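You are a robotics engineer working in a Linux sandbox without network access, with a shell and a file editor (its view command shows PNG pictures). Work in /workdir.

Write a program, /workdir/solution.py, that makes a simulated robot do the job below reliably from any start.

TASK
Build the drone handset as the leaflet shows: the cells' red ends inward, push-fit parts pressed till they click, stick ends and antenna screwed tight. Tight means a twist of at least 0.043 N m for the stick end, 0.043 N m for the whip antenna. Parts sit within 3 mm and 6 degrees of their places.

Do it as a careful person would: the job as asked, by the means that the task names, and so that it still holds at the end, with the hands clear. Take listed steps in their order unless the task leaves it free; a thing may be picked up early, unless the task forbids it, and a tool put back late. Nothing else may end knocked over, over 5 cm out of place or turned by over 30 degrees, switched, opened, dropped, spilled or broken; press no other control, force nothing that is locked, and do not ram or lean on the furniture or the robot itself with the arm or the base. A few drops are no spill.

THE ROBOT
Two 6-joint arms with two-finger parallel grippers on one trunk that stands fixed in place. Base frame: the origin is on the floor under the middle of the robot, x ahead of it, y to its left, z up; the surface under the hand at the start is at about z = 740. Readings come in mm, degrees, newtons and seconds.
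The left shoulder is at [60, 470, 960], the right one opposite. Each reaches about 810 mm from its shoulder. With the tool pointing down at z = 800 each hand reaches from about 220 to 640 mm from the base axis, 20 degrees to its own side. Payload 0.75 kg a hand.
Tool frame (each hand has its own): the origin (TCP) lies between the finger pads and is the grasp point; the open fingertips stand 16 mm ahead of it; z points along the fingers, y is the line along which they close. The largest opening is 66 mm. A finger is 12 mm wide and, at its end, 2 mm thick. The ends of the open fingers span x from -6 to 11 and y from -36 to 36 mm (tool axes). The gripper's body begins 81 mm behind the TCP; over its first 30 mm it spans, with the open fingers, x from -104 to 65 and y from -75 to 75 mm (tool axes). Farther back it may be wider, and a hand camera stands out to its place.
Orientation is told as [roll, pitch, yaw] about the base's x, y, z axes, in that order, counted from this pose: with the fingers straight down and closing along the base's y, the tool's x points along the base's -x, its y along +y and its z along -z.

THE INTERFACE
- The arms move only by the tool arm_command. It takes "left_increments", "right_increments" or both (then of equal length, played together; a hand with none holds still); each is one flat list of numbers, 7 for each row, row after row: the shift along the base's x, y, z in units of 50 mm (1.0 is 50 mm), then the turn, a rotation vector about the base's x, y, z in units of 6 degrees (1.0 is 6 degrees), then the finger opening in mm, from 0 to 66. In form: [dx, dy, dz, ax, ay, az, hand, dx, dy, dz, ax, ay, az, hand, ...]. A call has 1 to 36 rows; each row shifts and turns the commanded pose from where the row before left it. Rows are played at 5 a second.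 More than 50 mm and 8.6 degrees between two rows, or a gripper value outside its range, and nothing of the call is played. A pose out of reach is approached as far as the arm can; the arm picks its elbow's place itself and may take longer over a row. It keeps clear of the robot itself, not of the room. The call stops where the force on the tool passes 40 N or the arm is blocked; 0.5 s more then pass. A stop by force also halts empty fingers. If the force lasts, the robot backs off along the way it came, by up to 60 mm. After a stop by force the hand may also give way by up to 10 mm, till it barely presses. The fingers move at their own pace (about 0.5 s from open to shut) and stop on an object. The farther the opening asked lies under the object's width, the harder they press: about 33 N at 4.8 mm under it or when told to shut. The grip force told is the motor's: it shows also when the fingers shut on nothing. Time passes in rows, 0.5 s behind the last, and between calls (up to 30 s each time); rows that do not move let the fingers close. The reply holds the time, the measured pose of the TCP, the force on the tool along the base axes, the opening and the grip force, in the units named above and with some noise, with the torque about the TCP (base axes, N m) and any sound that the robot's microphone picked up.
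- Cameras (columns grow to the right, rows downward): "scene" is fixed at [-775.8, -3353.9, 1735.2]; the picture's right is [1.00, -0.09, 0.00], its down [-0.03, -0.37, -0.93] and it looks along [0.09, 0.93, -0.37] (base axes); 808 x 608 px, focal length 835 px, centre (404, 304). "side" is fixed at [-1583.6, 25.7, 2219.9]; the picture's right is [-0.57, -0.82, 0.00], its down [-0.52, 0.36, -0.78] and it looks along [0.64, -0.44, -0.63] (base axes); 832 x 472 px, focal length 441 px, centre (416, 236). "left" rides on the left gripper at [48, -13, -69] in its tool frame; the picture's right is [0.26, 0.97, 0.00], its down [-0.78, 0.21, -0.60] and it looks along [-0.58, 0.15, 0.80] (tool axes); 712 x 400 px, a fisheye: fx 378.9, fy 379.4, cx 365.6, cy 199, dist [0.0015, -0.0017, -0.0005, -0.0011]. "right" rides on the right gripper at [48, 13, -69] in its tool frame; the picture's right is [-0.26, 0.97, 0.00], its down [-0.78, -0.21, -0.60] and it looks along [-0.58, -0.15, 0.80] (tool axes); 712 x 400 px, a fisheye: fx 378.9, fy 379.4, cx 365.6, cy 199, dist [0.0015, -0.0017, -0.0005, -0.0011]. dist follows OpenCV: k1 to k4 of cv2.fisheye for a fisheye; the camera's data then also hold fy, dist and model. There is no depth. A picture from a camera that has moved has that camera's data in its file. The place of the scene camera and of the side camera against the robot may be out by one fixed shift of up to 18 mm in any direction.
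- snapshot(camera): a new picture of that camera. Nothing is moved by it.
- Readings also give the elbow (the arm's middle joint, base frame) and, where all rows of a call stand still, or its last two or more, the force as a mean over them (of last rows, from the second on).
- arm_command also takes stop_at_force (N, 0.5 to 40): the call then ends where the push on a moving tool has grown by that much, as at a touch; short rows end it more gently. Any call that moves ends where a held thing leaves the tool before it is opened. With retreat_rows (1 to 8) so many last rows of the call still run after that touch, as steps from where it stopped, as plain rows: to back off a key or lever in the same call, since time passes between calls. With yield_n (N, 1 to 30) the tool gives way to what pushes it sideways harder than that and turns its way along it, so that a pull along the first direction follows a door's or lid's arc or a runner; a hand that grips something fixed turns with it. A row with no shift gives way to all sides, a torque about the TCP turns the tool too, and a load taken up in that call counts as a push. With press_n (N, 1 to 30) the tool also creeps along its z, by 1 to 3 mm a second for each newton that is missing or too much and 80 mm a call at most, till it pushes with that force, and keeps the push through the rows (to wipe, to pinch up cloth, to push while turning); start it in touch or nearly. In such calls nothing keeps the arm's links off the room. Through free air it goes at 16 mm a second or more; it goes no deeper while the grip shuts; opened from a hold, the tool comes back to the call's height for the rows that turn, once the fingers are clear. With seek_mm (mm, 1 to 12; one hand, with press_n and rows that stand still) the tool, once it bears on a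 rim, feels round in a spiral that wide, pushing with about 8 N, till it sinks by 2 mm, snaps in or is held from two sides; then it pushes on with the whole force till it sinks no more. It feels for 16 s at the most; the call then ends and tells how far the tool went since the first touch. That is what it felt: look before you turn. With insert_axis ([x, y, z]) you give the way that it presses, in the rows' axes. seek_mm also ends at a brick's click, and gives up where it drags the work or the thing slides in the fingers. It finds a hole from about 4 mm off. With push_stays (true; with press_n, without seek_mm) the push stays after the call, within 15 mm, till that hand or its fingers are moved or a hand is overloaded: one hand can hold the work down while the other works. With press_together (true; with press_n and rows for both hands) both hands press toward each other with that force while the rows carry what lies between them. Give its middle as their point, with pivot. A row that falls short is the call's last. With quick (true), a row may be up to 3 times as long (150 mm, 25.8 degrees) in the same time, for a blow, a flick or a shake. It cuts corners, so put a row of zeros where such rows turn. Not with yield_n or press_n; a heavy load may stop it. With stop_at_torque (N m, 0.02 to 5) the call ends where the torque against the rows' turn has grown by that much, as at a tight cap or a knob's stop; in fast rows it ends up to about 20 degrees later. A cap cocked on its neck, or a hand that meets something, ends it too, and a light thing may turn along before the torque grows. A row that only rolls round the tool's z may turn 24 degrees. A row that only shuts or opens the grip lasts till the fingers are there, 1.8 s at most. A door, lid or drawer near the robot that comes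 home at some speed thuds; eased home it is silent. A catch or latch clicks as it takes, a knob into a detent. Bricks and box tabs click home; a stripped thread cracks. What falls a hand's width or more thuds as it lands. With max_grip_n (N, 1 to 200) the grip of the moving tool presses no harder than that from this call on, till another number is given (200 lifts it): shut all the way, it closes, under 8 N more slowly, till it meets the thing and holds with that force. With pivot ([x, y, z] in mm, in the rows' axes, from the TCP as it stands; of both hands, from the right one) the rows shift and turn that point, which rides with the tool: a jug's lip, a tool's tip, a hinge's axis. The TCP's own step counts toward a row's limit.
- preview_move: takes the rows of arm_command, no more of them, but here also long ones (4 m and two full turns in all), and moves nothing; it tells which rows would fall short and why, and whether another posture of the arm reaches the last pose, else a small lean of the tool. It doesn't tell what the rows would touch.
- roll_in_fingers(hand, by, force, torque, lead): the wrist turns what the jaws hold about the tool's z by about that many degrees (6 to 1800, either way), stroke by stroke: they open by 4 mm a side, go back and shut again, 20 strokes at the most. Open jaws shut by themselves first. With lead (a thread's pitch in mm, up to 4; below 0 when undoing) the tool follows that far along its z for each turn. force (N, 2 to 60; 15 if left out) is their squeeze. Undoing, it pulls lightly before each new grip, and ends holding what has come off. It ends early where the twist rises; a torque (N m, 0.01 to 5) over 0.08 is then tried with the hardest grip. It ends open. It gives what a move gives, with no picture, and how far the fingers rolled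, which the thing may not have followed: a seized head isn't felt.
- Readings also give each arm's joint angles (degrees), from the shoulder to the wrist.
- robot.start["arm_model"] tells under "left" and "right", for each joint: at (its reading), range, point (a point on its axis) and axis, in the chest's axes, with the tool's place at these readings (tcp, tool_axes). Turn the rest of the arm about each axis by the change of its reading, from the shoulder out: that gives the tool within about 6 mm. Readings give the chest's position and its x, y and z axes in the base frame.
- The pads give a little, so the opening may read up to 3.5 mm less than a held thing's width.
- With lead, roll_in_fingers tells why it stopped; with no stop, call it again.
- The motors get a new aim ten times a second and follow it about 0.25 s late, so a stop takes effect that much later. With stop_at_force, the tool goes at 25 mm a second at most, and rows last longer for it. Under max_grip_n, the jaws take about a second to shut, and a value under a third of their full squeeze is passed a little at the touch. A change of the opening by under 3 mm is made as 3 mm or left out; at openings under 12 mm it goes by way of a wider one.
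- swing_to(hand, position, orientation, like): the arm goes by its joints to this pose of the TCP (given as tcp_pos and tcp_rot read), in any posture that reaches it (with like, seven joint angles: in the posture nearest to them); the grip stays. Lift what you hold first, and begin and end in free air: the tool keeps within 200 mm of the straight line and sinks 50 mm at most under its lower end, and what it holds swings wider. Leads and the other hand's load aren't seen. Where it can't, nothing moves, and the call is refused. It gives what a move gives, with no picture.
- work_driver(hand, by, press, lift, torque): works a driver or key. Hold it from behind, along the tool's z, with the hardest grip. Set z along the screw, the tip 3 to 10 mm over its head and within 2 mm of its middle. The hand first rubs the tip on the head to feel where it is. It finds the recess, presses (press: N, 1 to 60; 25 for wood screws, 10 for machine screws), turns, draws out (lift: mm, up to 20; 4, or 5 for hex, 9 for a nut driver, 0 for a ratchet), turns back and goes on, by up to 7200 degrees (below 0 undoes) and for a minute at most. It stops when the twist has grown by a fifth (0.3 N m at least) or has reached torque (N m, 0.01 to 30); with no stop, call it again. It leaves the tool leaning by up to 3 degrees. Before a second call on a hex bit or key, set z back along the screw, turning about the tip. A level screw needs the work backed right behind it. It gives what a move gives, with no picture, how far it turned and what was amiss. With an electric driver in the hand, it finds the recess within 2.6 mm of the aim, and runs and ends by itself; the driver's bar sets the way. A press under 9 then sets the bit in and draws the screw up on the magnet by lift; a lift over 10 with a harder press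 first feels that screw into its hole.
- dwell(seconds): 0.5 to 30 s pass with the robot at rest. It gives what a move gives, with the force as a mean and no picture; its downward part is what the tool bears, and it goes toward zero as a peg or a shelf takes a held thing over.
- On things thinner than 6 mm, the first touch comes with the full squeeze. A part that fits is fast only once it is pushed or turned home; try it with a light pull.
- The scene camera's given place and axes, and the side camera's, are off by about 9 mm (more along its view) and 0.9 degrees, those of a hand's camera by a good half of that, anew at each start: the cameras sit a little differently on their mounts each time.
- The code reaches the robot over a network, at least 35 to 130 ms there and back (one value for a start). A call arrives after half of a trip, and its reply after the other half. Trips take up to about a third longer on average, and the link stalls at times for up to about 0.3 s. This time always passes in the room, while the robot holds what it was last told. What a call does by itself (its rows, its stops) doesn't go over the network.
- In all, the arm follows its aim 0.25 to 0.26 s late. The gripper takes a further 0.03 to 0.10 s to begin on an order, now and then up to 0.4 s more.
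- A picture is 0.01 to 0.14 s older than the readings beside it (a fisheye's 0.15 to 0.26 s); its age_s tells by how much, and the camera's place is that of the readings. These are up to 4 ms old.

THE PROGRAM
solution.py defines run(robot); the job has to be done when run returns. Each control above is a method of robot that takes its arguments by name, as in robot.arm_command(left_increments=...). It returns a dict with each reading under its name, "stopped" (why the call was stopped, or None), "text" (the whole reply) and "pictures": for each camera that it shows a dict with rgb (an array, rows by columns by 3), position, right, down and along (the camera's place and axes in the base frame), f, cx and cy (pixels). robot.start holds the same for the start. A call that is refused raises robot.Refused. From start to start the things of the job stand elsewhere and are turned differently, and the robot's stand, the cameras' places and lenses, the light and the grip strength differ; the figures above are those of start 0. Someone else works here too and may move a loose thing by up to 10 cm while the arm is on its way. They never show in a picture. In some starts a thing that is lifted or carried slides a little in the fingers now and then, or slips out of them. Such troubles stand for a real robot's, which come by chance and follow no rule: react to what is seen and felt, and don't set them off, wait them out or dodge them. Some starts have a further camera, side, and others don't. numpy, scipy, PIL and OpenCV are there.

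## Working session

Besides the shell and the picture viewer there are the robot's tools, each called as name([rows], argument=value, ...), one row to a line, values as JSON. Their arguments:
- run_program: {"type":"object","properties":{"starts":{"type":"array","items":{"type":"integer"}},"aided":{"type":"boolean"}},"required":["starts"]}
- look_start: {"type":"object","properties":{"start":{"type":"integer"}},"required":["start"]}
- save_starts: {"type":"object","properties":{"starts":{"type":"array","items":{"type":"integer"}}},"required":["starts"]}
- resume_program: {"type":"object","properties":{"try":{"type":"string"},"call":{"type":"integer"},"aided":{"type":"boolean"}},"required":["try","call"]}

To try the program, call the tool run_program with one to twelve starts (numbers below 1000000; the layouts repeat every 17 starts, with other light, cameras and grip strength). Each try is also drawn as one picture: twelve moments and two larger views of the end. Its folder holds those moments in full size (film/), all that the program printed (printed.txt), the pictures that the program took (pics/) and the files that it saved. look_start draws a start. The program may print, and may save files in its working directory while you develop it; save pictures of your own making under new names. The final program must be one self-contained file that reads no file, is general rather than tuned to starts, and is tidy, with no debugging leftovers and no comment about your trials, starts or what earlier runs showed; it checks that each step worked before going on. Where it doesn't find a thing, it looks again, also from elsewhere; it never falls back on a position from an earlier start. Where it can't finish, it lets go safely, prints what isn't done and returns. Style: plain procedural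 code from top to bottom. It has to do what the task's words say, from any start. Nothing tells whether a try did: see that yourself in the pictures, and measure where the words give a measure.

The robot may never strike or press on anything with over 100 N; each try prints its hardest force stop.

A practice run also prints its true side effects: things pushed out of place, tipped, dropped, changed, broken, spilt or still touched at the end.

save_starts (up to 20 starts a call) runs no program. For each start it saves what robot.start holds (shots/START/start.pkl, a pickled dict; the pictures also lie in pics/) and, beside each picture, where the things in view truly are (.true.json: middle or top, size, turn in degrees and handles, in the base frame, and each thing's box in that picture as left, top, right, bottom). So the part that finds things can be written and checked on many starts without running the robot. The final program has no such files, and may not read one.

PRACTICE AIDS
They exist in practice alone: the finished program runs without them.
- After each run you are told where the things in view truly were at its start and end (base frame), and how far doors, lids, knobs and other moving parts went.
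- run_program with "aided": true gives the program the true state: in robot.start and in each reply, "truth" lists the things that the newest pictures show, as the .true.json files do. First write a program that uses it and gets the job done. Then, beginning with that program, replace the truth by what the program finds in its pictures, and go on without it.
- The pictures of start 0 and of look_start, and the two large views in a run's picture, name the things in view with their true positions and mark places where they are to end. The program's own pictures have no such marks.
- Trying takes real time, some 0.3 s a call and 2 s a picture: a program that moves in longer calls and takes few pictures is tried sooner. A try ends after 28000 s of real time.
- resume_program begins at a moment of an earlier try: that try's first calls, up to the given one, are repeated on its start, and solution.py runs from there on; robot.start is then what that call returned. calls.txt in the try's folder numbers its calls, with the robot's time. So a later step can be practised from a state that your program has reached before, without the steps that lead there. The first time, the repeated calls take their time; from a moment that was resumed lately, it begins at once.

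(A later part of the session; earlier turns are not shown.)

```bash
cd /workdir && cat src/90_main.py src/80_handle.py
```

```text
# ---------------------------------------------------------------- the job

def take_stock(views):
    find_parts(views)
    map_clutter(views)


def search_table():
    """Looks over the whole table again, from other places than before."""
    world.rounds += 1
    shift = (0, 25, -25, 12, -12)[world.rounds % 5]
    take_stock(look_round("right", shift) + look_round("left", shift))


def free_hands():
    """Sets down whatever the hands still hold."""
    for hand, arm in arms.items():
        for _ in range(3):
            try:
                if arm.holding:
                    move(hand, lifted(hand, tool_pose(hand), 30), speed=12)
                    put_down(hand)
            except Trouble as trouble:
                print("Setting down again:", trouble)
                world.failures.append(world.goal)
        if arm.holding:
            press(hand, [3], 10)
            release(hand)
            let_go(hand, arm.gap + 13)


def look_for(part):
    """Looks for a part round where it was, and again where it seems to be if that is off to the side."""
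    for _ in range(2):
        views = look_about(middle_of(part))
        if views[0].hand == "left" and part.kind != "front shell" and norm((part.pose - world.shell)[:2, 3]) < 150:
            sight_handset(views[0], (5, 18))
            world.shell = levelled(world.shell)
        before, part = part, find_stray(part, views)
        if norm((middle_of(part) - middle_of(before))[:2]) < 45:
            break
    if part.merit > 0.55:
        world.parts.append(part)
    take_stock(views)


def recover(part):
    """Forgets where a part was taken to be and looks for it: near there, then in the handset, then all over the table."""
    free_hands()
    world.parts = [other for other in world.parts if other is not part]
    wanted = missing(part.kind)
    look_for(part)
    if missing(part.kind) == wanted:
        part.pose = shifted(world.shell, 20 * Z)
        look_for(part)
    if missing(part.kind) == wanted:
        search_table()


def attempt(step, part, *more):
    """Does a step with a part; tells whether it worked, and finds the part anew if not."""
    try:
        step(part, *more)
        return True
    except NoGrip:
        return False
    except Trouble as trouble:
        print("Trying again:", trouble)
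        debug("TROUBLE", None, trouble)
    world.failures.append(world.goal)
    recover(part)
    return False


def loose(kind=None):
    return [part for part in world.parts if part.seat is None and kind in (None, part.kind)]


def neighbours(parts):
    """The loose parts that lie close to any of these."""
    return [other for other in loose() for part in parts
            if other.kind != part.kind and norm(middle_of(other) - middle_of(part)) < (150 if "shell" in other.kind else 75)]


def unstack():
    """Moves the parts that lie on other things to the bare table, and looks at what was under them."""
    for _ in range(8):
        resting = [part for part in loose() if not part.flat and not upright(part) and plan_carrying(part)]
        if not resting:
            return
        part = max(resting, key=lambda part: middle_of(part)[2])
        place = middle_of(part)
        if attempt(carry, part) and any(map(missing, KINDS)):
            take_stock(look_about(place))


def work_toward(seat):
    """Does the next step toward filling a seat; tells whether it is filled."""
    unstack()
    if not within_reach(seat):
        bring_shell()
    parts = loose(seat.kind)
    ready = cheapest(lambda part: plan_fitting(part, seat), parts)
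    if ready:
        return attempt(fit_part, ready, seat)
    movable = cheapest(plan_carrying, parts) or cheapest(plan_carrying, neighbours(parts))
    if movable:
        if movable.kind != seat.kind:
            movable.places.append(middle_of(movable))
        attempt(carry, movable)
    elif cheapest(plan_dragging, parts):
        attempt(drag, cheapest(plan_dragging, parts))
    else:
        search_table()
    return False


def fill(seat):
    """Gets a part of the right kind ready and fits it into this seat."""
    for _ in range(14):
        try:
            if work_toward(seat):
                return
        except Trouble as trouble:
            print("Going on after:", trouble)
            debug("TROUBLE2", None, trouble)
    raise Trouble("the %s could not be fitted" % seat.kind)


def get_ready():
    """Calibrates the arms and finds everything on the table."""
    for hand in HANDS:
        find_mount(hand)
    for shift in (0, 25, -25):
        views = look_round("right", shift) + look_round("left", shift)
        sighting = find_shell(views)
        if sighting:
            break
    else:
        raise Trouble("the back shell was not found")
    sightings = [sighting]
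    adjust(sightings)
    for hand in HANDS:
        calibrate(hand, sightings)
    debug("views", None, views)
    take_stock(views)


def withdraw():
    """Empties the hands and takes them away from the work."""
    free_hands()
    for hand in HANDS:
        move(hand, *route(hand, parking(hand)), parking(hand), gap=OPEN)


def run(robot):
    seats = list(SEATS)
    begin(robot)
    try:
        get_ready()
        unstack()
        bring_shell()
        while seats:
            fill(seats[0])
            seats.pop(0)
    except (Trouble, robot.Refused) as trouble:
        print("Stopped:", trouble)
    withdraw()
    if seats:
        print("Not fitted:", ", ".join(seat.kind for seat in seats))
    else:
        print("The handset is built" + "".join(", but " + doubt for doubt in world.doubts) + ".")


# ---------------------------------------------------------------- taking and putting down

def look_closely(hand, part):
    """Takes the pose of a part anew from a picture made just before it is gripped."""
    view = take_view(hand)
    camera, spec = camera_pose(view), KINDS[part.kind]
    standing_round = not spec.symmetry and abs(part.pose[2, 2]) > 0.7
    guesses = [turned(part, yaw) for yaw in ((0,) if standing_round else (0, -9, 9))]
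    if part.kind == "main board":
        guesses.append(turned(part, 180))
    if part.flat or upright(part):
        prior = spread((0.7, 0.7, 0.1 if standing_round else 10), (8, 8, 1), part.pose)
    else:
        prior = spread(8, (6, 6, 3), part.pose)
    others = scenery(middle_of(part), 120, part)
    fits = [search(view, MODELS[part.kind], [inv(camera) @ guess], 9, prior, 2.5, 2, (8, 4, 2.5), others=others)
            for guess in guesses]
    found, skin = max(fits, key=lambda found: found.score), surface(part.kind)
    colours = support(skin, [evidence(view, skin.colours, others)], (camera @ found.in_camera)[None])[0]
    debug("close", part, view, found, float(colours), untwist(inv(part.pose) @ camera @ found.in_camera))
    if found.score + colours < 0.15:
        raise Trouble("the %s is not where it was" % part.kind)
    part.pose = camera @ found.in_camera @ right_way_round(part.kind, [(view, found.in_camera)])
    if part.flat:
        part.pose = laid_down(part.kind, part.pose, upper_side(part.pose))


def fit_held(view, part, firm, **scene):
    """Takes the pose of a held part anew; `firm` is the prior for one that has not slid in the fingers."""
    mount, model = arms[view.hand].mount, MODELS[part.kind]
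    held = inv(mount) @ part.in_hand
    found = fit(view, model, held, firm, (7, 4, 2.5), **scene)
    starts = [inv(mount) @ shifted(part.in_hand, shift) for shift in (-3 * Z, 0 * Z, 3 * Z, 7 * Z, 4 * X, -4 * X)]
    slid = [fit(view, model, start, spread((1, 5, 2), (2, 0.5, 2), part.in_hand), (7, 4, 2.5), **scene) for start in starts]
    debug("lengths", None, float(found.length), float(found.score), [round(float(each.score), 2) for each in slid])
    found = max([found] + slid, key=lambda each: each.score + (each is found) * (0.13 + 3 / (found.length + 5)))
    if found.score > 0.3:
        part.in_hand = mount @ found.in_camera
    return found


def approach(part, planner):
    """Brings a hand near a part as the planner chooses, and looks closely, till plan and part agree; gives the plan."""
    for _ in range(3):
        plan, before = planner(part), part.pose
        if not plan:
            raise NoGrip("there is no way to grip the %s" % part.kind)
        travel(plan.hand, standoff(part.pose @ plan.grip), OPEN)
        look_closely(plan.hand, part)
        change = untwist(inv(before) @ part.pose)
        if norm(change[:3]) < 12 and norm(apply(before, KINDS[part.kind].middle) - middle_of(part)) < 7:
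            return plan
    raise Trouble("the %s was not seen twice in the same place" % part.kind)


def pick(part, planner):
    """Grips a part in the way that the planner chooses and lifts it; gives the plan."""
    plan = approach(part, planner)
    hand, arm = plan.hand, arms[plan.hand]
    goal = above_table((part.pose @ plan.grip)[None], plan.width)[0][0]
    near = standoff(goal, 13)
    move(hand, near, gap=plan.width + 2 * plan.play, speed=15)
    settle(hand, near, (min(1.5, 0.3 * plan.play), 3))
    move(hand, goal, speed=7, pause=1)
    settle(hand, goal, (2.5, 1.2), tries=2)
    if norm((tool_pose(hand) - goal)[:3, 3]) > 5:
        raise Trouble("the fingers did not get round the %s" % part.kind)
    move(hand, gap=0, pause=3)
    debug("gripped", None, untwist(inv(goal) @ tool_pose(hand)), arm.gap, plan.width)
    if not max(1, plan.hold.width - 4) < arm.gap < plan.width + 4:
        move(hand, gap=plan.width + 2 * plan.play, pause=3)
        raise Trouble("the fingers did not close on the %s" % part.kind)
    grip = inv(part.pose) @ tool_pose(hand)
    part.in_hand = inv(squared(grip, plan.hold) if arm.gap < plan.hold.width + 1.5 else grip)
    arm.holding = part
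    if not move(hand, lifted(hand, tool_pose(hand), 30), speed=12):
        raise Trouble("the %s could not be lifted" % part.kind)
    view, before = take_view(hand), part.in_hand
    found = fit_held(view, part, spread((0.7, 0.7, 2), (1.5, 0.5, 0.6), part.in_hand))
    debug("hand", part, view, found, untwist(part.in_hand @ inv(before)))
    if found.score > 0.4 and abs(part.pose[2, 2]) < 0.7:
        part.in_hand = part.in_hand @ right_way_round(part.kind, [(view, found.in_camera)])
    return plan


def press(hand, forces, rows, clicks=np.inf):
    """Pushes down with each of these forces till the tool sinks no more or the count of clicks is passed; then rests."""
    for force in forces:
        for _ in range(4):
            height = tool_pose(hand)[2, 3]
            send(hand, [[0] * 6 + [arms[hand].opening]] * rows, press_n=force, insert_axis=[0.0, 0.0, -1.0])
            debug("pressed", None, force, world.clicks - clicks, height - tool_pose(hand)[2, 3])
            if world.clicks > clicks or height - tool_pose(hand)[2, 3] < 2.5:
                break
        if world.clicks > clicks:
            break
    anchor(hand)


def sway(hand, force, reach, degrees):
    """Pushes down lightly while the tool goes to and fro in all level directions and about its axis."""
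    phase = np.linspace(0, 2 * np.pi, 34)
    path = np.c_[reach / 50 * np.sin(np.outer(phase, (2, 3))), np.zeros((len(phase), 3)), degrees / 6 * np.sin(4 * phase)]
    send(hand, [[*step, arms[hand].opening] for step in np.diff(path, axis=0)], press_n=force, insert_axis=[0.0, 0.0, -1.0])
    anchor(hand)


def release(hand):
    """Takes what a hand held to stay where it is now."""
    part, arms[hand].holding = arms[hand].holding, None
    part.pose = tool_pose(hand) @ part.in_hand


def let_go(hand, gap):
    """Opens the fingers this far and draws them off."""
    move(hand, gap=gap, max_grip_n=200)
    away = standoff(tool_pose(hand), 32)
    move(hand, away if reachable(hand, away) else lifted(hand, tool_pose(hand), 32), speed=12, pause=0)


def put_down(hand):
    """Sets the held part on the table where least is left to do with it."""
    arm = arms[hand]
    part = arm.holding
    part.pose = tool_pose(hand) @ part.in_hand
    heights = table_map(part)
    place = plan_place(part, hand, inv(part.in_hand), arm.gap, room(heights), free_spots(part, heights))
    if not place:
        raise Trouble("there is no room for the %s" % part.kind)
    goal = above_table((frame(2 * Z) @ place[0] @ inv(part.in_hand))[None], arm.gap)[0][0]
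    travel(hand, shifted(goal, 12 * Z))
    move(hand, goal, speed=8, pause=0)
    press(hand, [3], 4)
    debug("placed", None, untwist(inv(place[0]) @ tool_pose(hand) @ part.in_hand))
    release(hand)
    let_go(hand, arm.gap + 13)
    part.pose = laid_down(part.kind, part.pose, upper_side(place[0]))
    part.flat = True
    part.places.append(middle_of(part))


def carry(part):
    """Brings a part a step nearer to being ready for fitting."""
    put_down(pick(part, plan_carrying).hand)


def drag(part):
    """Slides a part that no hand can grip to more open ground, and looks where it has got to."""
    plan = approach(part, plan_dragging)
    hand, near = plan.hand, frame(5 * Z) @ part.pose @ plan.grip
    move(hand, standoff(near, 20), gap=0, speed=15)
    move(hand, near, speed=8)
    settle(hand, near, (1.5, 2.5))
    press(hand, [4], 4)
    start = tool_pose(hand)
    send(hand, [[*plan.shift / 20 / 50, 0, 0, 0, 0]] * 23, press_n=4, insert_axis=[0.0, 0.0, -1.0])
    anchor(hand)
    part.pose = shifted(part.pose, (tool_pose(hand) - start)[:3, 3] * [1, 1, 0])
    move(hand, lifted(hand, tool_pose(hand), 35), speed=12)
    recover(part)
```

```bash
cd /workdir && cat src/82_fit.py src/85_shell.py
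```

```text
# ---------------------------------------------------------------- fitting

TIGHT = 0.055


def handset_solids():
    fitted = [part for part in world.parts if part.seat is not None]
    return SOLIDS["back shell"] + [solid for part in fitted for solid in moved(SOLIDS[part.kind], part.seat)]


def sight_handset(view, spans=(5, 18)):
    """Takes the pose of the handset from a view of the left hand, searching wider and wider; gives the fit or None."""
    arm, camera, model = arms["left"], camera_pose(view), make_model(handset_solids(), 2)
    hidden = ~view.free
    if arm.holding:
        hidden = hidden | silhouette(SOLIDS[arm.holding.kind], inv(arm.mount) @ arm.holding.in_hand, 3)
    for span in spans:
        turns = sorted(np.arange(-(span // 5), span // 5 + 1) * 3, key=abs)[:25]
        found = search(view, model, [inv(camera) @ world.shell @ frame(rotation=yaw * Z) for yaw in turns], span,
                       spread((0.7, 0.7, 2), (4, 4, 1.5)), 3 + span / 40, 1 + span // 8, (10, 6, 4, 2.5), hidden=hidden)
        debug("handset", None, span, found.score, found.length, untwist(inv(world.shell) @ camera @ found.in_camera))
        if found.score > (0.3 if span == spans[-1] else 0.4) and found.length > 100:
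            world.shell = camera @ found.in_camera
            return found
    return None


def locate_handset():
    """Looks at the handset from above, if need be from farther off and from other sides, and takes its pose anew."""
    target = world.shell[:3, 3] + 10 * Z
    for nearest, swing, spans in ((230, 0, (18,)), (330, 0, (60,)), (330, 35, (120,)), (330, -35, (120,))):
        poses = [looking("left", target, distance, heading(target - shoulder("left")) + swing, 62 - less)
                 for less in (0, 12) for distance in range(nearest, 420, 20)]
        for pose in [pose for pose in poses if reachable("left", pose, 3)][:1]:
            travel("left", pose, None if arms["left"].holding else OPEN)
            if sight_handset(take_view("left"), spans):
                world.shell = levelled(world.shell)
                return
    raise Trouble("the handset was not found")


def look_at_work():
    """Takes the poses of the handset and of the part in the left hand from one picture; tells whether it could."""
    arm, view = arms["left"], take_view("left")
    part, before = arm.holding, arm.holding.in_hand
    if part.kind != "front shell" and not sight_handset(view):
        return False
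    others = moved(handset_solids(), world.shell)
    found = fit_held(view, part, spread((0.3, 0.3, 1), (0.8, 0.3, 0.3), part.in_hand), others=others)
    debug("work", part, view, found, untwist(part.in_hand @ inv(before)))
    return True


def misfit(goal):
    """The pose of the held part, as rotation vector and shift, against its goal in the back shell."""
    return untwist(inv(world.shell @ goal) @ tool_pose("left") @ arms["left"].holding.in_hand)


def line_up(seat, goal):
    """Brings the held part over its seat, turned as it has to be; gives the force that a free descent reads."""
    part = arms["left"].holding
    tallest = max(solid.starts[:, 2].max() for solid in handset_solids())
    hover = goal @ frame(seat.hover * Z)
    high = goal @ frame(max(seat.hover + 10, tallest + 6 - goal[2, 3]) * Z)
    for _ in range(3):
        travel("left", world.shell @ high @ inv(part.in_hand))
        if look_at_work():
            break
        locate_handset()
    else:
        raise Trouble("the handset was not recognised")
    if not reachable("left", world.shell @ goal @ inv(part.in_hand)):
        raise Trouble("the place of the %s is out of reach" % part.kind)
    if norm(misfit(high)[3:5]) > 4:
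        move("left", world.shell @ high @ inv(part.in_hand), speed=8, pause=0)
    move("left", world.shell @ hover @ inv(part.in_hand), speed=8)
    free_force = arms["left"].force[2]
    size = norm(MODELS[part.kind].points[:, :2], axis=1).max() if KINDS[part.kind].symmetry else 1
    look_at_work()
    for _ in range(3):
        error = misfit(hover)
        debug("hover", None, error)
        if abs(error[2]) < max(0.25, np.degrees(0.25 / size)) and norm(error[:2]) < 1.5:
            break
        move("left", world.shell @ hover @ inv(part.in_hand), speed=8)
    return free_force


def toward(goal, offset=(0, 0)):
    """The level shift that would bring the held part this far beside its goal."""
    return (world.shell @ goal)[:3, :3] @ np.r_[offset - misfit(goal)[3:5], 0]


def feel_stud(seat, goal):
    """Sets the held part down beside the middle of its stud; gives the goal as the height that was felt corrects it.

    The pictures tell least along the line of sight, so that is where the error is taken to lie.
    """
    arm = arms["left"]
    move("left", world.shell @ goal @ frame((seat.rim + 2) * Z) @ inv(arm.holding.in_hand) @ frame(3.5 * Y), speed=8)
    press("left", [4], 4)
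    look_at_work()
    sight = goal[:3, 3] - (inv(world.shell) @ tool_pose("left") @ arm.mount)[:3, 3]
    debug("felt", None, misfit(goal), seat.rim)
    return shifted(goal, sight / sight[2] * np.clip(misfit(goal)[5] - seat.rim, -3, 7))


def enter(seat, goal, free_force):
    """Lowers the held part into its seat; each time it lands on the rim it is lifted, shifted and lowered again."""
    arm, clicks, landings = arms["left"], world.clicks, []
    part = arm.holding
    for _ in range(5):
        error = misfit(goal)
        if error[5] < seat.rim + 4.5 and norm(error[3:5]) < 1.5:
            break
        nudge("left", toward(goal) - np.clip(error[5] - seat.rim - 3, -2, 4) * Z, part.in_hand[:3, 3])
    for _ in range(40):
        error, point = misfit(goal), part.in_hand[:3, 3]
        gap, load = error[5] - seat.rim, arm.force[2] - free_force
        debug("enter", None, error, round(gap, 1), round(load, 1), len(landings))
        if gap < -min(2.2, 0.5 * seat.rim) or world.clicks > clicks or (landings and gap < min(min(landings), 1.5) - 2.2):
            return True
        if len(landings) > 14:
            break
        if load > (2 if gap < 2 else 4):
            landings.append(gap)
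            if len(landings) % 3 == 2 and gap < 1 and part.kind in ("switch", "knob"):
                press("left", [12], 4, clicks)
                continue
            if len(landings) == 3 and min(landings) > 2 and part.kind != "front shell":
                sight = apply(part.in_hand, KINDS[part.kind].middle) - arm.mount[:3, 3]
                part.in_hand = shifted(part.in_hand, sight * min(landings) / sight[2])
                landings = [0.0] * 3
                debug("slid", None, gap)
            look_at_work()
            offset = circle(137.5 * len(landings))[0] * np.clip(0.2 * (len(landings) - 2), 0, 1.6)
            went = hop("left", 0.8 * toward(goal, offset) + np.clip((load - 4) / 3, -1, 2.5) * Z, 0, point, 2)
        elif gap > 1 and not landings:
            went = hop("left", 0.8 * toward(goal) - (gap + 1) * Z, 0, point, 0.5 * (gap > 2))
        else:
            went = hop("left", -1.6 * Z, 0, point, 0)
        if not went:
            break
    return False


def press_home(seat, goal, clicks):
    """Presses the held part down till it clicks or lies in its seat, working it to and fro if need be."""
    for effort in range(3):
        if world.clicks > clicks:
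            break
        if effort or seat.kind == "front shell":
            sway("left", 3, 3 if seat.kind == "front shell" else 1.5, 2)
        press("left", (6, 13, 19, 23, 27, 30)[:4 + effort] if seat.joint == "clicks" else [6], 6, clicks)
        error = misfit(goal)
        debug("home", None, effort, world.clicks - clicks, error)
        if seat.joint != "clicks" and norm(error[3:5]) < 4.5 and error[5] < (2.2 if seat.joint == "lies" else seat.rim - 2):
            return True
    return seat.joint == "clicks" and world.clicks > clicks


def insert(seat, goal, clicks):
    """Brings the held part into its seat, or onto the start of its thread; tells whether it got there."""
    free_force = line_up(seat, goal)
    if seat.joint == "screws":
        goal = feel_stud(seat, goal)
    return enter(seat, goal, free_force) and press_home(seat, goal, clicks)


def screw_tight(seat):
    """Turns the part between the fingers down its thread, the last of the way in short strokes with a firm grip.

    Tells whether the twist rose far enough above that of the running thread.
    """
    arm, spec = arms["left"], KINDS[seat.kind]
    width, grip = spec.holds[0].width, seat.pose @ frame((spec.tip + 15) * Z, TOOL_DOWN)
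    anchor("left", joints_for("left", shifted(tool_pose("left"), -2 * Z)))
    done, running, tightening, misses = 135 - arm.joints[5], [], [], 0
    roll("left", 135)
    while misses < 4 and done < seat.thread + 900:
        stroke = np.clip(seat.thread - 100 - done, 40, 270)
        move("left", gap=width + 12, max_grip_n=8 if stroke > 40 else 28)
        if misses:
            sight_handset(take_view("left"), (5,))
        anchor("left", np.r_[joints_for("left", world.shell @ grip)[:5], arm.aim[5]])
        roll("left", -stroke / 2)
        move("left", gap=0, pause=7)
        for to in np.linspace(-stroke / 2, stroke / 2, max(4, int(stroke / 38) + 1))[1:]:
            if abs(arm.gap - width) > 3.5:
                break
            done += to - arm.aim[5]
            roll("left", to)
            (running if stroke > 40 else tightening).append(arm.twist)
        misses = misses + 1 if abs(arm.gap - width) > 3.5 else 0
        debug("stroke", None, round(done), arm.gap, misses, float(np.mean(running[-7:])), tightening[-3:])
        if len(tightening) > 8 and done > seat.thread + 90 and np.mean(tightening[-9:]) > np.median(running) + TIGHT:
            return True
    return False


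def in_place(part):
    """Whether a picture, or in doubt a search from several sides, shows a part in its seat."""
    move("left", gap=OPEN)
    view = take_view("left")
    sight_handset(view)
    part.pose = world.shell @ part.seat
    others = scenery(middle_of(part), 120, part)
    found = fit(view, MODELS[part.kind], inv(camera_pose(view)) @ part.pose, spread(2, (1, 1, 2)), (7, 4, 2.5), others=others)
    debug("done", part, view, found, untwist(inv(part.pose) @ camera_pose(view) @ found.in_camera))
    if found.score > 0.5:
        return True
    found = find_stray(part, look_about(middle_of(part)))
    return found.merit > 0.4 and same_pose(part.kind, found.pose, part.pose, 4, 7)


def fit_part(part, seat):
    """Takes a part, puts it into its seat, drives it home and checks that it is there."""
    if part.kind == "front shell":
        plan = plan_fitting(part, seat)
        travel("left", world.shell @ plan.goal @ frame(seat.hover * Z + 5 * Z) @ plan.grip, OPEN)
        if not sight_handset(take_view("left")):
            locate_handset()
    plan, clicks = pick(part, lambda part: plan_fitting(part, seat)), world.clicks
    debug("held", None, part, seat, plan)
    if not any(insert(seat, plan.goal, clicks) for _ in range(1 if part.kind == "front shell" else 3)):
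        raise Trouble("the %s did not go into its place" % part.kind)
    arms["left"].holding, part.seat = None, plan.goal
    felt = seat.joint == "clicks" or seat.joint == "screws" and any(screw_tight(seat) for _ in range(2))
    let_go("left", plan.hold.width + 12 if seat.joint == "screws" else arms["left"].gap + 2 * plan.slack + 2.2)
    if not felt and not in_place(part):
        part.seat = None
        raise Trouble("the %s is not in its place" % part.kind)
    if not felt and seat.joint == "screws":
        world.doubts.append("a %s was not felt to be tight" % part.kind)
    world.shell = levelled(world.shell)


# ---------------------------------------------------------------- bringing the back shell within reach

def shell_way(shift):
    """Poses of the back shell along a straight shift over the table."""
    return [shifted(world.shell, share * shift) for share in np.linspace(0, 1, int(norm(shift) / 15) + 2)]


def in_the_way(shift):
    """The parts that the back shell, or the fingers that draw it, would meet on this shift."""
    if norm(shift) < 1:
        return []
    frames = inv(np.array(shell_way(shift)))
    return [part for part in loose()
            if (np.abs(placed(frames @ part.pose, some_points(part.kind))[..., :2]) < [102, 77]).all(2).any()]


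def plan_shell():
    """The shift of the back shell that brings all seats under the left hand and leaves least to clear away."""
    outline_points = np.array([(x, y, 0) for x in range(-95, 96, 10) for y in range(-72, 73, 12)], float)
    choices = []
    for shift in np.array(list(itertools.product(range(-150, 31, 10), range(-20, 301, 10), [0]))):
        place = world.shell[:3, 3] + shift
        distance = norm((place - shoulder("left"))[:2])
        if 380 < distance < 490 and place[0] > 365:
            cost = max(0, distance - 445) + 0.3 * max(0, 250 - place[1]) + 0.1 * norm(shift) + 20 * (norm(shift) > 0)
            cost += sum(130 if part.kind == "front shell" else 60 for part in in_the_way(shift))
            cost += 1000 * (headroom(world.clutter, np.array(shell_way(shift)[1:]), outline_points).min() < -6)
            choices.append((cost, shift))
    return min(choices, key=lambda choice: choice[0], default=(0, 0 * Z))[1]


def draw_shell(shift):
    """Takes the handset by its wall, or by the front shell's handle, and slides it over the table."""
    maps, gap = room(height_map()), 18
    grips = [frame((x, y, 24), yaw * Z) @ frame(rotation=TOOL_DOWN) @ frame(rotation=tilt * Y) @ frame(-4 * X)
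             for x, y, yaws in ((-90.45, 0, (90, -90)), (90.45, 0, (90, -90)), (0, -68.65, (0, 180)))
             for yaw in yaws for tilt in (0, -15, -30)]
    for part in world.parts:
        if part.kind == "front shell" and part.seat is not None:
            grips, gap = [part.seat @ grip for grip, _ in fitting_grips(part.kind)], 38
    costs = [reach_cost("left", np.array([standoff(world.shell @ grip), world.shell @ grip, shifted(world.shell @ grip, shift)])).sum()
             + 0.5 * angle(grip[:3, 2], -Z) - 10 * unit(shift) @ unit(world.shell[:3, :3] @ grip[:3, 3])
             + 100 * (headroom(maps[1], (world.shell @ grip)[None], finger_points(gap))[0] < 0) for grip in grips]
    grip = grips[np.argmin(costs)]
    travel("left", standoff(world.shell @ grip), gap)
    move("left", standoff(world.shell @ grip, 14), speed=15)
    settle("left", standoff(world.shell @ grip, 14), (1.5, 3))
    move("left", world.shell @ grip, speed=8)
    move("left", gap=0, pause=3)
    held = inv(tool_pose("left")) @ world.shell
    move("left", *[pose @ inv(held) for pose in shell_way(shift)[1:]], speed=17)
    world.shell = tool_pose("left") @ held
    move("left", gap=gap, pause=2)
    move("left", lifted("left", tool_pose("left"), 35), speed=15, pause=0)


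def bring_shell():
    """Clears the way for the back shell and draws it to where the left hand reaches all of it."""
    shift = plan_shell()
    if norm(shift) > 0:
        world.reserved = shell_way(shift)
        for part in in_the_way(shift):
            attempt(carry, part)
        world.reserved = []
        locate_handset()
        draw_shell(shift)
    locate_handset()
```

```bash
cd /workdir && cat src/72_strays.py; cat dev/ed.py; cat tr ts; grep -n "debug(" src/*.py | wc -l; sed -n 1,40p src/10_geometry.py
```

```text
# ---------------------------------------------------------------- finding a part that has gone astray

WOOD = (0.57, 0.44, 0.24)
TABLE_EDGE = 252


def surface(kind):
    """Points spread over the outside of a kind of part, with their normals and the index of their colours."""
    solids, corners, chance = SOLIDS[kind], MODELS[kind].points, np.random.default_rng(0)
    colours, found = sorted({solid.colour for solid in solids}), []
    for eye in 400 * unit(chance.normal(size=(80, 3))):
        directions = unit(chance.uniform(corners.min(0), corners.max(0), (3, 3)) - eye)
        found += [np.r_[eye + distance * direction, normal, colours.index(solids[k].colour)]
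                  for direction, distance, k, normal in zip(directions, *cast(solids, eye, directions)) if k >= 0]
    found = np.array(found)[:140]
    return Record(points=found[:, :3], normals=found[:, 3:6], index=found[:, 6].astype(int), colours=colours)


def lit(colours, rise):
    """How colours look on faces whose normals rise that much; upright faces get their light from the table."""
    share = np.clip(rise, 0, 1)[..., None]
    return share * (0.9 * colours - 0.03) + (1 - share) * (colours * [0.5, 0.47, 0.38] + [0.035, 0.02, -0.01])


def unlike(image, colour):
    """How far, from 0 to 1, each pixel is from a colour that may be in light or in shade, which is warmer."""
    wanted = np.log(np.asarray(colour) + 0.05)
    ratio = np.log(np.maximum(image, 0) + 0.05) - wanted
    light = ratio.mean(-1)
    tint = (ratio + light[..., None] * [0.1, 0.03, -0.13]).std(-1)
    squares = ((tint / (0.02 + 0.2 * wanted.std(-1) + 0.012 / np.exp(wanted.mean(-1)))) ** 2
               + (light / np.where(light > 0, 0.45, 0.6)) ** 2)
    return squares / (squares + 1.5)


def evidence(view, colours, others):
    """For every second pixel: how much better each colour explains it than these solids do, and their distance."""
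    pixels, camera = np.moveaxis(np.mgrid[:HEIGHT:2, :WIDTH:2][::-1], 0, -1), camera_pose(view)
    distance, which, normal = (values.reshape(pixels.shape[:2] + values.shape[1:]) for values in
                               cast(others, camera[:3, 3], rays(pixels.reshape(-1, 2)) @ camera[:3, :3].T))
    expected = np.where(which[..., None] < 0, TABLE, lit(np.array([s.colour for s in others] + [TABLE])[which], normal[..., 2]))
    image = cv2.GaussianBlur(view.image, (0, 0), 0.8)[::2, ::2]
    known = np.min([unlike(image, np.roll(expected, shift, (0, 1))) for shift in itertools.product((-1, 0, 1), repeat=2)], 0)
    known = np.where(which < 0, np.minimum(known, unlike(image, WOOD)), known)
    counted = view.free[::2, ::2] & (on_plane(view, pixels, 0)[..., 0] > TABLE_EDGE)
    own = np.min([[unlike(image, lit(np.array(colour), rise)) for colour in colours] for rise in (0, 0.5, 1)], 0)
    gains = np.pad((known - own - 0.05) * counted, ((0, 0), (1, 1), (1, 1)))
    return Record(to_camera=inv(camera), gains=gains, distances=np.pad(distance, 1))


def support(skin, clues, poses):
    """For each of a stack of poses of a part: how much evidence its outside covers in the views."""
    total = 0
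    for clue in clues:
        in_camera = clue.to_camera @ poses
        points = placed(in_camera, skin.points)
        distances = norm(points, axis=2)
        facing = np.maximum(0, -(skin.normals @ np.swapaxes(in_camera[:, :3, :3], 1, 2) * points).sum(2) / distances)
        column, row = np.clip(project(points) / 2 + 1.5, 0, [WIDTH // 2 + 1, HEIGHT // 2 + 1]).astype(int).T
        gains = clue.gains[skin.index, row.T, column.T] * (distances < clue.distances[row.T, column.T] + 3)
        total = total + 4 * (facing * gains).mean(1)
    return total / len(clues)


def likely_poses(part, skin, clues):
    """Poses of a part, resting on something near where it was, that the colours in the views speak for."""
    heights, bare, chance = height_map(part), np.zeros(MAP_SIZE), np.random.default_rng(0)
    middle, extent = skin.points.mean(0), some_points(part.kind)[::2]

    def rated(rotations, middles):
        poses = np.tile(np.eye(4), (len(middles), 1, 1))
        poses[:, :3, :3], poses[:, :3, 3] = rotations, middles - rotations @ middle
        free = headroom(heights, poses, extent)
        poses[:, 2, 3] -= free - np.clip(free, np.maximum(-7, free - headroom(bare, poses, extent)), 1)
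        return poses, support(skin, clues, poses) - 0.003 * placed(poses, middle[None])[:, 0, 2]

    resting = np.tile(turn([0 * X, 180 * X, 90 * X, -90 * X, 90 * Y, -90 * Y]), (500, 1, 1))
    tries = [rated(turn(chance.uniform(0, 360, (3000, 1)) * Z) @ turn(chance.normal(0, lean, (3000, 3))) @ resting,
                   middle_of(part) + chance.uniform(-reach, reach, (3000, 3)) * [1, 1, 0] + 99 * Z)
             for lean in (0, 0, 8, 20) for reach in (45, 90, 140)]
    poses, rates = (np.concatenate(column) for column in zip(*tries))
    for count, step in ((600, 4), (300, 3), (150, 2), (100, 1.2), (100, 0.7)):
        best = np.argsort(-rates)[:count]
        poses, rates = poses[best], rates[best]
        for _ in range(3000 // count * 2):
            changed, new = rated(turn(chance.normal(0, 3 * step, (count, 3))) @ poses[:, :3, :3],
                                 placed(poses, middle[None])[:, 0] + chance.normal(0, step, (count, 3)))
            poses[new > rates], rates = changed[new > rates], np.maximum(new, rates)
    return poses[np.argsort(-rates)]


def same_pose(kind, a, b, millimetres, degrees):
    """Whether a part lies nearly alike at two poses."""
    symmetry = KINDS[kind].symmetry
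    if kind == "cell":
        turned_by = angle(a[:3, 0], b[:3, 0])
    else:
        yaw = heading((inv(a) @ b)[:, 0]) * symmetry
        turned_by = max(angle(a[:3, 2], b[:3, 2]), abs((yaw + 180) % 360 - 180) / max(symmetry, 1))
    return norm(apply(a, KINDS[kind].middle) - apply(b, KINDS[kind].middle)) < millimetres and turned_by < degrees


def flat_poses(kind, place, views, others):
    """For each side that a part can lie on: the pose on the table near a place that the edges in a view speak for."""
    view = max(views, key=lambda view: share_in_view(view, kind, frame(place)))
    camera, poses = camera_pose(view), []
    for up in [Z, -Z, X] + [Y] * (KINDS[kind].symmetry in (1, 2)):
        part = Record(kind=kind, pose=laid_down(kind, frame(place - KINDS[kind].middle), up))
        guesses = [inv(camera) @ turned(part, yaw) for yaw in yaws(kind, up)]
        poses += [camera @ pose for _, pose in scan(view, MODELS[kind], guesses, 16, 2.5, others=others)[:1]]
    return poses


def buried(points, solids):
    """The share of these points that lies well inside any of these solids."""
    inside = np.zeros(len(points), bool)
    for solid in solids:
        inside |= (points @ solid.normals.T < solid.levels - 1.5).all(1)
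    return inside.mean()


def find_stray(part, views):
    """What these views show to be likeliest for a part that lies anyhow near where it was: a part with its merit."""
    kind, skin, middle = part.kind, surface(part.kind), KINDS[part.kind].middle
    clues = [evidence(view, skin.colours, scenery(middle_of(part), 220, part)) for view in views]
    props, starts = widened(height_map(part), 3), []
    for pose in likely_poses(part, skin, clues):
        if len(starts) < 10 and not any(same_pose(kind, pose, start, 4, 12) for start in starts):
            starts.append(pose)

    def refined(start):
        others = scenery(apply(start, middle), 90, part)
        pose, fits = fit_views(kind, start, views, others=others)
        found = Record(kind=kind, pose=pose, seat=None, places=part.places)
        whole = sum(outline(view, MODELS[kind], each.in_camera).weights.sum() for view, each in zip(views, fits))
        found.edges = np.mean([each.score for each in fits]) * min(1, sum(each.length for each in fits) / (0.6 * whole + 1))
        found.colours = support(skin, clues, pose[None])[0]
        settle_pose(found)
        propped = height_at(props, apply(pose, skin.points)).max() > 3
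        found.merit = found.edges + found.colours - 2 * buried(apply(pose, skin.points), others)
        found.merit += 0.08 if found.flat else 0 if propped else -0.2
        found.merit -= 0.3 * sum(same_pose(kind, pose, wrong.pose, 5, 15) for wrong in world.mistakes if wrong.kind == kind)
        return found

    place = apply(starts[0], middle)
    starts += [part.pose] + flat_poses(kind, place, views, scenery(place, 90, part))
    choices = [refined(start) for start in starts]
    for _ in range(3):
        choices = sorted(choices, key=lambda found: -found.merit)[:3]
        choices += [refined(found.pose) for found in choices]
    best = max(choices, key=lambda found: found.merit)
    debug("stray", None, part, views, choices, best)
    return best
def sub(f,a,b,n=1):
    f='/workdir/src/'+f;s=open(f).read();assert a in s,(f,a);assert n==0 or s.count(a)==n,(f,a,s.count(a));open(f,'w').write(s.replace(a,b))
def between(f,a,b,new):
    f='/workdir/src/'+f;s=open(f).read();i=s.index(a);j=s.index(b,i) if b else len(s);open(f,'w').write(s[:i]+new+s[j:])
#!/bin/bash
# usage: tr RUN [from] [to]
f=$(ls -d /workdir/runs/$1* | head -1)/trace.txt
awk -v a=${2:-0} -v b=${3:-99999} '{n=$1; gsub(/[\[\]]/,"",n); if (n+0>=a && n+0<=b) print}' $f | sed -e 's/ arm_//' -e 's/stops so far: [0-9]*, the hardest at [0-9]* N//' -e 's/, /,/g' -e 's/  */ /g' | cut -c1-${W:-230}
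#!/bin/bash
# summary of a trace
W=400 ./tr "$@" | grep -E "#|CHECK|click|crack|thud|stopped|roll" | grep -vE "# (enter|hover) |CHECKPOINT (held|done)" | sed -E -e "s/ [lr] [0-9]+ .* t [0-9.]+ / >> /" -e 's/\[ /[/g' -e 's/(\.) / /g' -e 's/-0 /0 /g' | cut -c1-${C:-170}
21
"""Builds the drone handset.

Both arms are calibrated against the back shell, and the table is surveyed with the hand cameras. Every thing is
located by fitting the edges of a solid model to the pictures. The left arm fits all parts from straight above; parts
that it cannot take that way are first carried over or stood up. Lengths are in mm, angles in degrees, and poses are
4 x 4 matrices in the base frame unless their name says otherwise.
"""
import itertools
from types import SimpleNamespace as Record

import cv2
import numpy as np
from numpy.linalg import inv, norm
from scipy.optimize import lsq_linear
from scipy.spatial.transform import Rotation

HANDS = ("left", "right")
SIDE = {"left": 1, "right": -1}
X, Y, Z = np.eye(3)

arms = {}
world = Record()


class Trouble(Exception):
    """A step did not work out."""


class NoGrip(Trouble):
    """A part turned out to lie so that it cannot be gripped in the way that was meant."""


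# ---------------------------------------------------------------- frames

def turn(vector):
    """Rotation matrix of a rotation vector."""
    return Rotation.from_rotvec(vector, degrees=True).as_matrix()


def frame(place=(0, 0, 0), rotation=(0, 0, 0)):
```

```bash
cd /workdir && tail -n 2 runs/043_start7/printed.txt runs/043_start6/printed.txt | cut -c1-400; ls runs/043_start7 | head -40 | tr '\n' ' '; head -c 600 runs/043_start7/calls.txt; du -sh runs; df -h /workdir | tail -1; free -m; grep -n "debug(" src/*.py | cut -c1-170
```

```text
==> runs/043_start7/printed.txt <==
Trying again: the switch is not where it was
{'swing_to': 89, 'arm_command': 2399, 'snapshot': 371} calls 1284 sim 2295.7 real 4289 fitted 19 [] rss 308 cpu 653

==> runs/043_start6/printed.txt <==
SKIPPED the stick end could not be fitted
{'swing_to': 72, 'arm_command': 2495, 'snapshot': 510} calls 1261 sim 2508.7 real 5052 fitted 18 [] rss 292 cpu 892
calls.txt cp_cal.pkl cp_done0.pkl cp_done1.pkl cp_done10.pkl cp_done11.pkl cp_done12.pkl cp_done13.pkl cp_done14.pkl cp_done15.pkl cp_done16.pkl cp_done17.pkl cp_done18.pkl cp_done2.pkl cp_done3.pkl cp_done4.pkl cp_done5.pkl cp_done6.pkl cp_done7.pkl cp_done8.pkl cp_done9.pkl cp_shell.pkl cp_stock.pkl dbg film film.png log.pkl pics printed.txt solution.py stray_299.pkl stray_344.pkl stray_482.pkl stray_546.pkl stray_554.pkl stray_562.pkl survey.pkl trace.txt views 1 1.7 s swing_to
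2 2.4 s swing_to
3 3.8 s arm_command
4 3.8 s snapshot
5 7.1 s arm_command
6 7.2 s snapshot
7 8.8 s arm_command
8 8.8 s snapshot
9 13.6 s arm_command
10 13.7 s snapshot
11 16.6 s arm_command
12 19.0 s arm_command
13 19.1 s snapshot
14 21.0 s arm_command
15 21.1 s snapshot
16 23.3 s arm_command
17 23.4 s snapshot
18 25.2 s arm_command
19 25.2 s snapshot
20 27.1 s arm_command
21 27.2 s snapshot
22 28.8 s arm_command
23 28.9 s snapshot
24 30.7 s arm_command
25 30.8 s snapshot
26 32.7 s arm_command
27 32.7 s snapshot
28 34.8 s arm_command
29 34.9 s snapshot
30 37.0 s arm_command
3116G	runs
/dev/vda        252G   18G   64G  22% /
               total        used        free      shared  buff/cache   available
Mem:            3984         372        3364          13         504        3612
Swap:              0           0           0
src/65_detect.py:97:            debug("bore", None, outward, float(outward * unit(eye)[2]), float(np.percentile(inner, 25) / np.median(outer)))
src/72_strays.py:154:    debug("stray", None, part, views, choices, best)
src/80_handle.py:22:    debug("close", part, view, found, float(colours), untwist(inv(part.pose) @ camera @ found.in_camera))
src/80_handle.py:37:    debug("lengths", None, float(found.length), float(found.score), [round(float(each.score), 2) for each in slid])
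src/80_handle.py:71:    debug("gripped", None, untwist(inv(goal) @ tool_pose(hand)), arm.gap, plan.width)
src/80_handle.py:82:    debug("hand", part, view, found, untwist(part.in_hand @ inv(before)))
src/80_handle.py:94:            debug("pressed", None, force, world.clicks - clicks, height - tool_pose(hand)[2, 3])
src/80_handle.py:136:    debug("placed", None, untwist(inv(place[0]) @ tool_pose(hand) @ part.in_hand))
src/82_fit.py:23:        debug("handset", None, span, found.score, found.length, untwist(inv(world.shell) @ camera @ found.in_camera))
src/82_fit.py:52:    debug("work", part, view, found, untwist(part.in_hand @ inv(before)))
src/82_fit.py:84:        debug("hover", None, error)
src/82_fit.py:106:    debug("felt", None, misfit(goal), seat.rim)
src/82_fit.py:122:        debug("enter", None, error, round(gap, 1), round(load, 1), len(landings))
src/82_fit.py:136:                debug("slid", None, gap)
src/82_fit.py:158:        debug("home", None, effort, world.clicks - clicks, error)
src/82_fit.py:197:        debug("stroke", None, round(done), arm.gap, misses, float(np.mean(running[-7:])), tightening[-3:])
src/82_fit.py:211:    debug("done", part, view, found, untwist(inv(part.pose) @ camera_pose(view) @ found.in_camera))
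src/82_fit.py:226:    debug("held", None, part, seat, plan)
src/90_main.py:71:        debug("TROUBLE", None, trouble)
src/90_main.py:128:            debug("TROUBLE2", None, trouble)
src/90_main.py:147:    debug("views", None, views)
```

```bash
cd /workdir && cat src/65_detect.py
```

```text
# ---------------------------------------------------------------- finding the parts

HUES = ("red", "green", "blue", "yellow", "dark", "wood", "table", "white", "grey", "other")


def hues(image):
    """The index in HUES of each pixel."""
    red, green, blue = np.moveaxis(np.maximum(image, 0) + 0.03, -1, 0)
    warm, cool, light = np.log(red / green), np.log(blue / green), np.maximum(np.maximum(red, green), blue)
    rules = [(warm > 0.65) & (cool > -0.8) & (cool < 0.4) & (light > 0.2),
             (warm < -0.35) & (cool < -0.1) & (light > 0.17),
             (warm < -0.3) & (light > 0.23),
             (cool < -1.15) & (light > 0.28),
             light < 0.25,
             (cool < -0.32) & (warm > 0.17),
             (cool < -0.125) & (np.abs(warm - 0.09) < 0.1),
             (light > 0.66) & (np.abs(cool) < 0.2),
             (np.abs(warm) < 0.2) & (np.abs(cool) < 0.25)]
    return np.select(rules, range(len(rules)), len(rules)).astype(np.uint8)


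def patches(view, kind, covered):
    """Places on the table where a view shows a patch like this kind's, each with how unlike it is."""
    spec, camera = KINDS[kind], camera_pose(view)
    mask = ((view.hues == HUES.index(spec.hue)) & view.free & ~covered).astype(np.uint8)
    mask = cv2.morphologyEx(cv2.morphologyEx(mask, cv2.MORPH_OPEN, np.ones((3, 3))), cv2.MORPH_CLOSE, np.ones((7, 7)))
    count, labels, stats, centres = cv2.connectedComponentsWithStats(mask)
    cut = set(labels[cv2.erode(np.pad(view.free[1:-1, 1:-1], 1).astype(np.uint8), np.ones((5, 5))) == 0])
    found = []
    for k in range(1, count):
        place = on_plane(view, centres[k], {"antenna": 50, "display": 21}.get(kind, spec.middle[2] * 0.8))
        distance = norm(place - camera[:3, 3])
        unlike = abs(np.log(stats[k, cv2.CC_STAT_AREA] * (distance / world.lens.focal[0]) ** 2 / spec.area))
        if unlike < 1.2 and distance < 480 and 215 < place[0] < 830 and -500 < place[1] < 700:
            found.append((unlike + distance / 400 + (k in cut), place, view))
    return found


def hue_match(view, kind, in_camera):
    """How well the part's own colour fills its outline in a view, and ends there."""
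    solids, hue = SOLIDS[kind], HUES.index(KINDS[kind].hue)
    inside, near, wide = (silhouette(solids, in_camera, grow) for grow in (0, 3, 7))
    rows, columns = np.nonzero(inside & view.free)
    if len(rows) < 30:
        return 0
    rows, columns = rows[::len(rows) // 400 + 1], columns[::len(rows) // 400 + 1]
    _, which, _ = cast(solids, inv(in_camera)[:3, 3], rays(np.c_[columns, rows]) @ in_camera[:3, :3])
    own = np.r_[hues(np.array([GREY if s.colour == STEEL else s.colour for s in solids])) == hue, False][which]
    filled = (view.hues[rows, columns] == hue)[own].sum() / (own.sum() + 1)
    ring = (view.hues == hue)[wide & ~near & view.free]
    return min(1, filled / 0.7) * (1 - ring.sum() / (len(ring) + 1))


def share_in_view(view, kind, pose):
    """The share of a part that lies in the free part of a view."""
    pixels = project(apply(inv(camera_pose(view)) @ pose, MODELS[kind].points[::5])).round().astype(int)
    inside = ((pixels >= 0) & (pixels < [WIDTH, HEIGHT])).all(1)
    return view.free[tuple(pixels[inside].T[::-1])].sum() / len(pixels)


def yaws(kind, up):
    """The turns on the table that make a part look different."""
    symmetry = KINDS[kind].symmetry if abs(up[2]) > 0.9 else 2 if kind in BORED else 1
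    return np.arange(0, 360 / symmetry, 8 if kind == "front shell" else 12) if symmetry else [0]


def settle_pose(part):
    """Takes a part to lie flat on the table unless it is clearly seen not to."""
    if part.kind == "cell" or (KINDS[part.kind].symmetry == 0 and abs(part.pose[2, 2]) < 0.7):
        axis, top, middle = (X, Z, 9 * Z) if part.kind == "cell" else (Z, X, 0 * Z)
        up = part.pose[2, :3]
        roll = np.degrees(np.arctan2(np.cross(top, up) @ axis, top @ up))
        part.pose = part.pose @ frame(middle, roll * axis) @ frame(-middle)
    up = upper_side(part.pose)
    flat = laid_down(part.kind, part.pose, up)
    rise = apply(part.pose, KINDS[part.kind].middle)[2] - apply(flat, KINDS[part.kind].middle)[2]
    part.flat = angle(part.pose[:3, :3] @ up, Z) < 6 and rise < 5
    if part.flat:
        part.pose = flat


def right_way_round(kind, sightings):
    """The change that turns a plain round part end for end if these views and poses show its dark bore at the other end."""
    if kind not in BORED:
        return np.eye(4)
    length, radius = BORED[kind]
    ring, votes = np.c_[circle(np.arange(0, 360, 30)), np.zeros(12)], 0
    for (view, in_camera), (height, outward) in itertools.product(sightings, ((0, -1), (length, 1))):
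        eye = inv(in_camera)[:3, 3] - height * Z
        pixels = project(apply(in_camera, np.array([1.2 * ring, radius * ring]) + height * Z))
        rows, columns = np.clip(pixels[0].round().astype(int) + 1, 0, [WIDTH + 1, HEIGHT + 1]).T[::-1]
        inner, outer = sample(view.image, pixels).max(2)
        if outward * unit(eye)[2] > 0.4 and np.pad(view.free, 1)[rows, columns].all() and np.median(outer) > 0.12:
            plain = np.clip((np.percentile(inner, 25) / np.median(outer) - 0.75) / 0.2, -1, 1)
            debug("bore", None, outward, float(outward * unit(eye)[2]), float(np.percentile(inner, 25) / np.median(outer)))
            votes += outward * plain * unit(eye)[2] ** 2 / norm(eye)
    return frame(length * Z, 180 * X) if votes < 0 else np.eye(4)


def fit_views(kind, start, views, **scene):
    """Fits a part to several views together; gives its pose and the fit in each view."""
    pose, prior = start, spread(5, (4, 4, 3), start)
    for span in (7, 1):
        fits = [search(view, MODELS[kind], [inv(camera_pose(view)) @ pose], span, prior, 1.5, 2, (4, 2.5), **scene)
                for view in views]
        sightings = [(camera_pose(view) @ found.in_camera, found.information) for view, found in zip(views, fits)]
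        pose = fuse(start, spread(10, 8), sightings, spread(0.7, 1.2))
    return pose @ right_way_round(kind, [(view, found.in_camera) for view, found in zip(views, fits)]), fits


def confirm(kind, start, views):
    """The part that several views show near a pose, with a merit between 0 and 1."""
    pose, fits = fit_views(kind, start, views)
    merits = [found.score * hue_match(view, kind, found.in_camera) for view, found in zip(views, fits)]
    merit = np.mean(sorted(merits)[-3:]) * (1 if len(views) > 1 else 0.9)
    return Record(kind=kind, pose=pose, seat=None, places=[], merit=merit)


def examine(kind, place, view, views, up):
    """Fits a kind of part at a place in one view, and checks it in others; gives the part with its merit."""
    model, camera = MODELS[kind], camera_pose(view)
    part = Record(kind=kind, pose=laid_down(kind, frame(place - KINDS[kind].middle), up))
    if kind == "antenna" and up[2] > 0.9:
        part.pose = shifted(part.pose, 10 * Z)
    span = 40 if kind == "front shell" else 14
    found = search(view, model, [inv(camera) @ turned(part, yaw) for yaw in yaws(kind, up)], span,
                   spread((3, 3, 10), (8, 8, 1.5), part.pose), 3 if span > 20 else 2, 4)
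    part.pose, part.merit = camera @ found.in_camera, 0
    if found.score * hue_match(view, kind, found.in_camera) < 0.22:
        return part
    shares = [share_in_view(other, kind, part.pose) for other in views]
    distances = [norm(camera_pose(other)[:3, 3] - middle_of(part)) for other in views]
    best = sorted(range(len(views)), key=lambda k: distances[k] / (shares[k] ** 2 + 0.01))[:4]
    chosen = [views[k] for k in best if shares[k] > 0.5 and distances[k] < 520] or [view]
    part = confirm(kind, part.pose, chosen)
    if up is X and part.merit < 0.62:
        leaning = [shifted(part.pose @ frame(KINDS[kind].middle, lean * Y) @ frame(-KINDS[kind].middle), 2 * Z)
                   for lean in (-20, 20)]
        part = max([part] + [confirm(kind, pose, chosen) for pose in leaning], key=lambda part: part.merit)
    return part


def on_table():
    """The parts that no hand holds; those that are fitted lie where the back shell takes them."""
    for part in world.parts:
        if part.seat is not None:
            part.pose = world.shell @ part.seat
    return [part for part in world.parts if all(part is not arm.holding for arm in arms.values())]


def known_solids(*without):
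    """The solids of everything that is known to be on the table, but for these parts, each with its pose."""
    parts = [part for part in on_table() if not any(part is other for other in without)]
    return [(SOLIDS["back shell"], world.shell)] + [(SOLIDS[part.kind], part.pose) for part in parts]


def scenery(place, reach, *without):
    """The known solids round a place, but for those of these parts, in the base frame."""
    return [solid for solids, pose in known_solids(*without) for solid in moved(solids, pose)
            if norm(solid.middle - place) < reach + solid.radius]


def missing(kind):
    return sum(seat.kind == kind for seat in SEATS) - sum(part.kind == kind for part in world.parts)


def overlaps(part):
    """Whether the middle of a part lies in something that is already known."""
    for solids, pose in known_solids():
        point = apply(inv(pose), middle_of(part))
        if any((solid.normals @ point < solid.levels + 2).all() for solid in solids):
            return True
    return False


def find_parts(views):
    """Adds the parts that these views show and that are not known yet to world.parts, the surest first."""
    covered = [np.any([silhouette(solids, inv(camera_pose(view)) @ pose, 3) for solids, pose in known_solids()], axis=0)
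               for view in views]
    tried, candidates = [], []

    def accept(least):
        for part in sorted(candidates, key=lambda part: -part.merit):
            if part.merit > least and missing(part.kind) and not overlaps(part):
                settle_pose(part)
                world.parts.append(part)
                for view, mask in zip(views, covered):
                    mask |= silhouette(SOLIDS[part.kind], inv(camera_pose(view)) @ part.pose, 3)

    for sweep, least in enumerate((0.5, 0.42, 0.34)):
        for kind in filter(missing, KINDS):
            seeds = sorted((seed for view, mask in zip(views, covered) for seed in patches(view, kind, mask)),
                           key=lambda seed: seed[0])
            for up in KINDS[kind].ups[:sweep + 1]:
                budget, near = 3 + 2 * missing(kind), 50 if kind == "front shell" else 10
                for _, place, view in seeds:
                    if budget and missing(kind) and not any(k == kind and u is up and norm(p - place) < near
                                                            for k, u, p in tried):
                        budget -= 1
                        tried.append((kind, up, place))
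                        candidates.append(examine(kind, place, view, views, up))
                        accept(0.64)
        accept(least)
```

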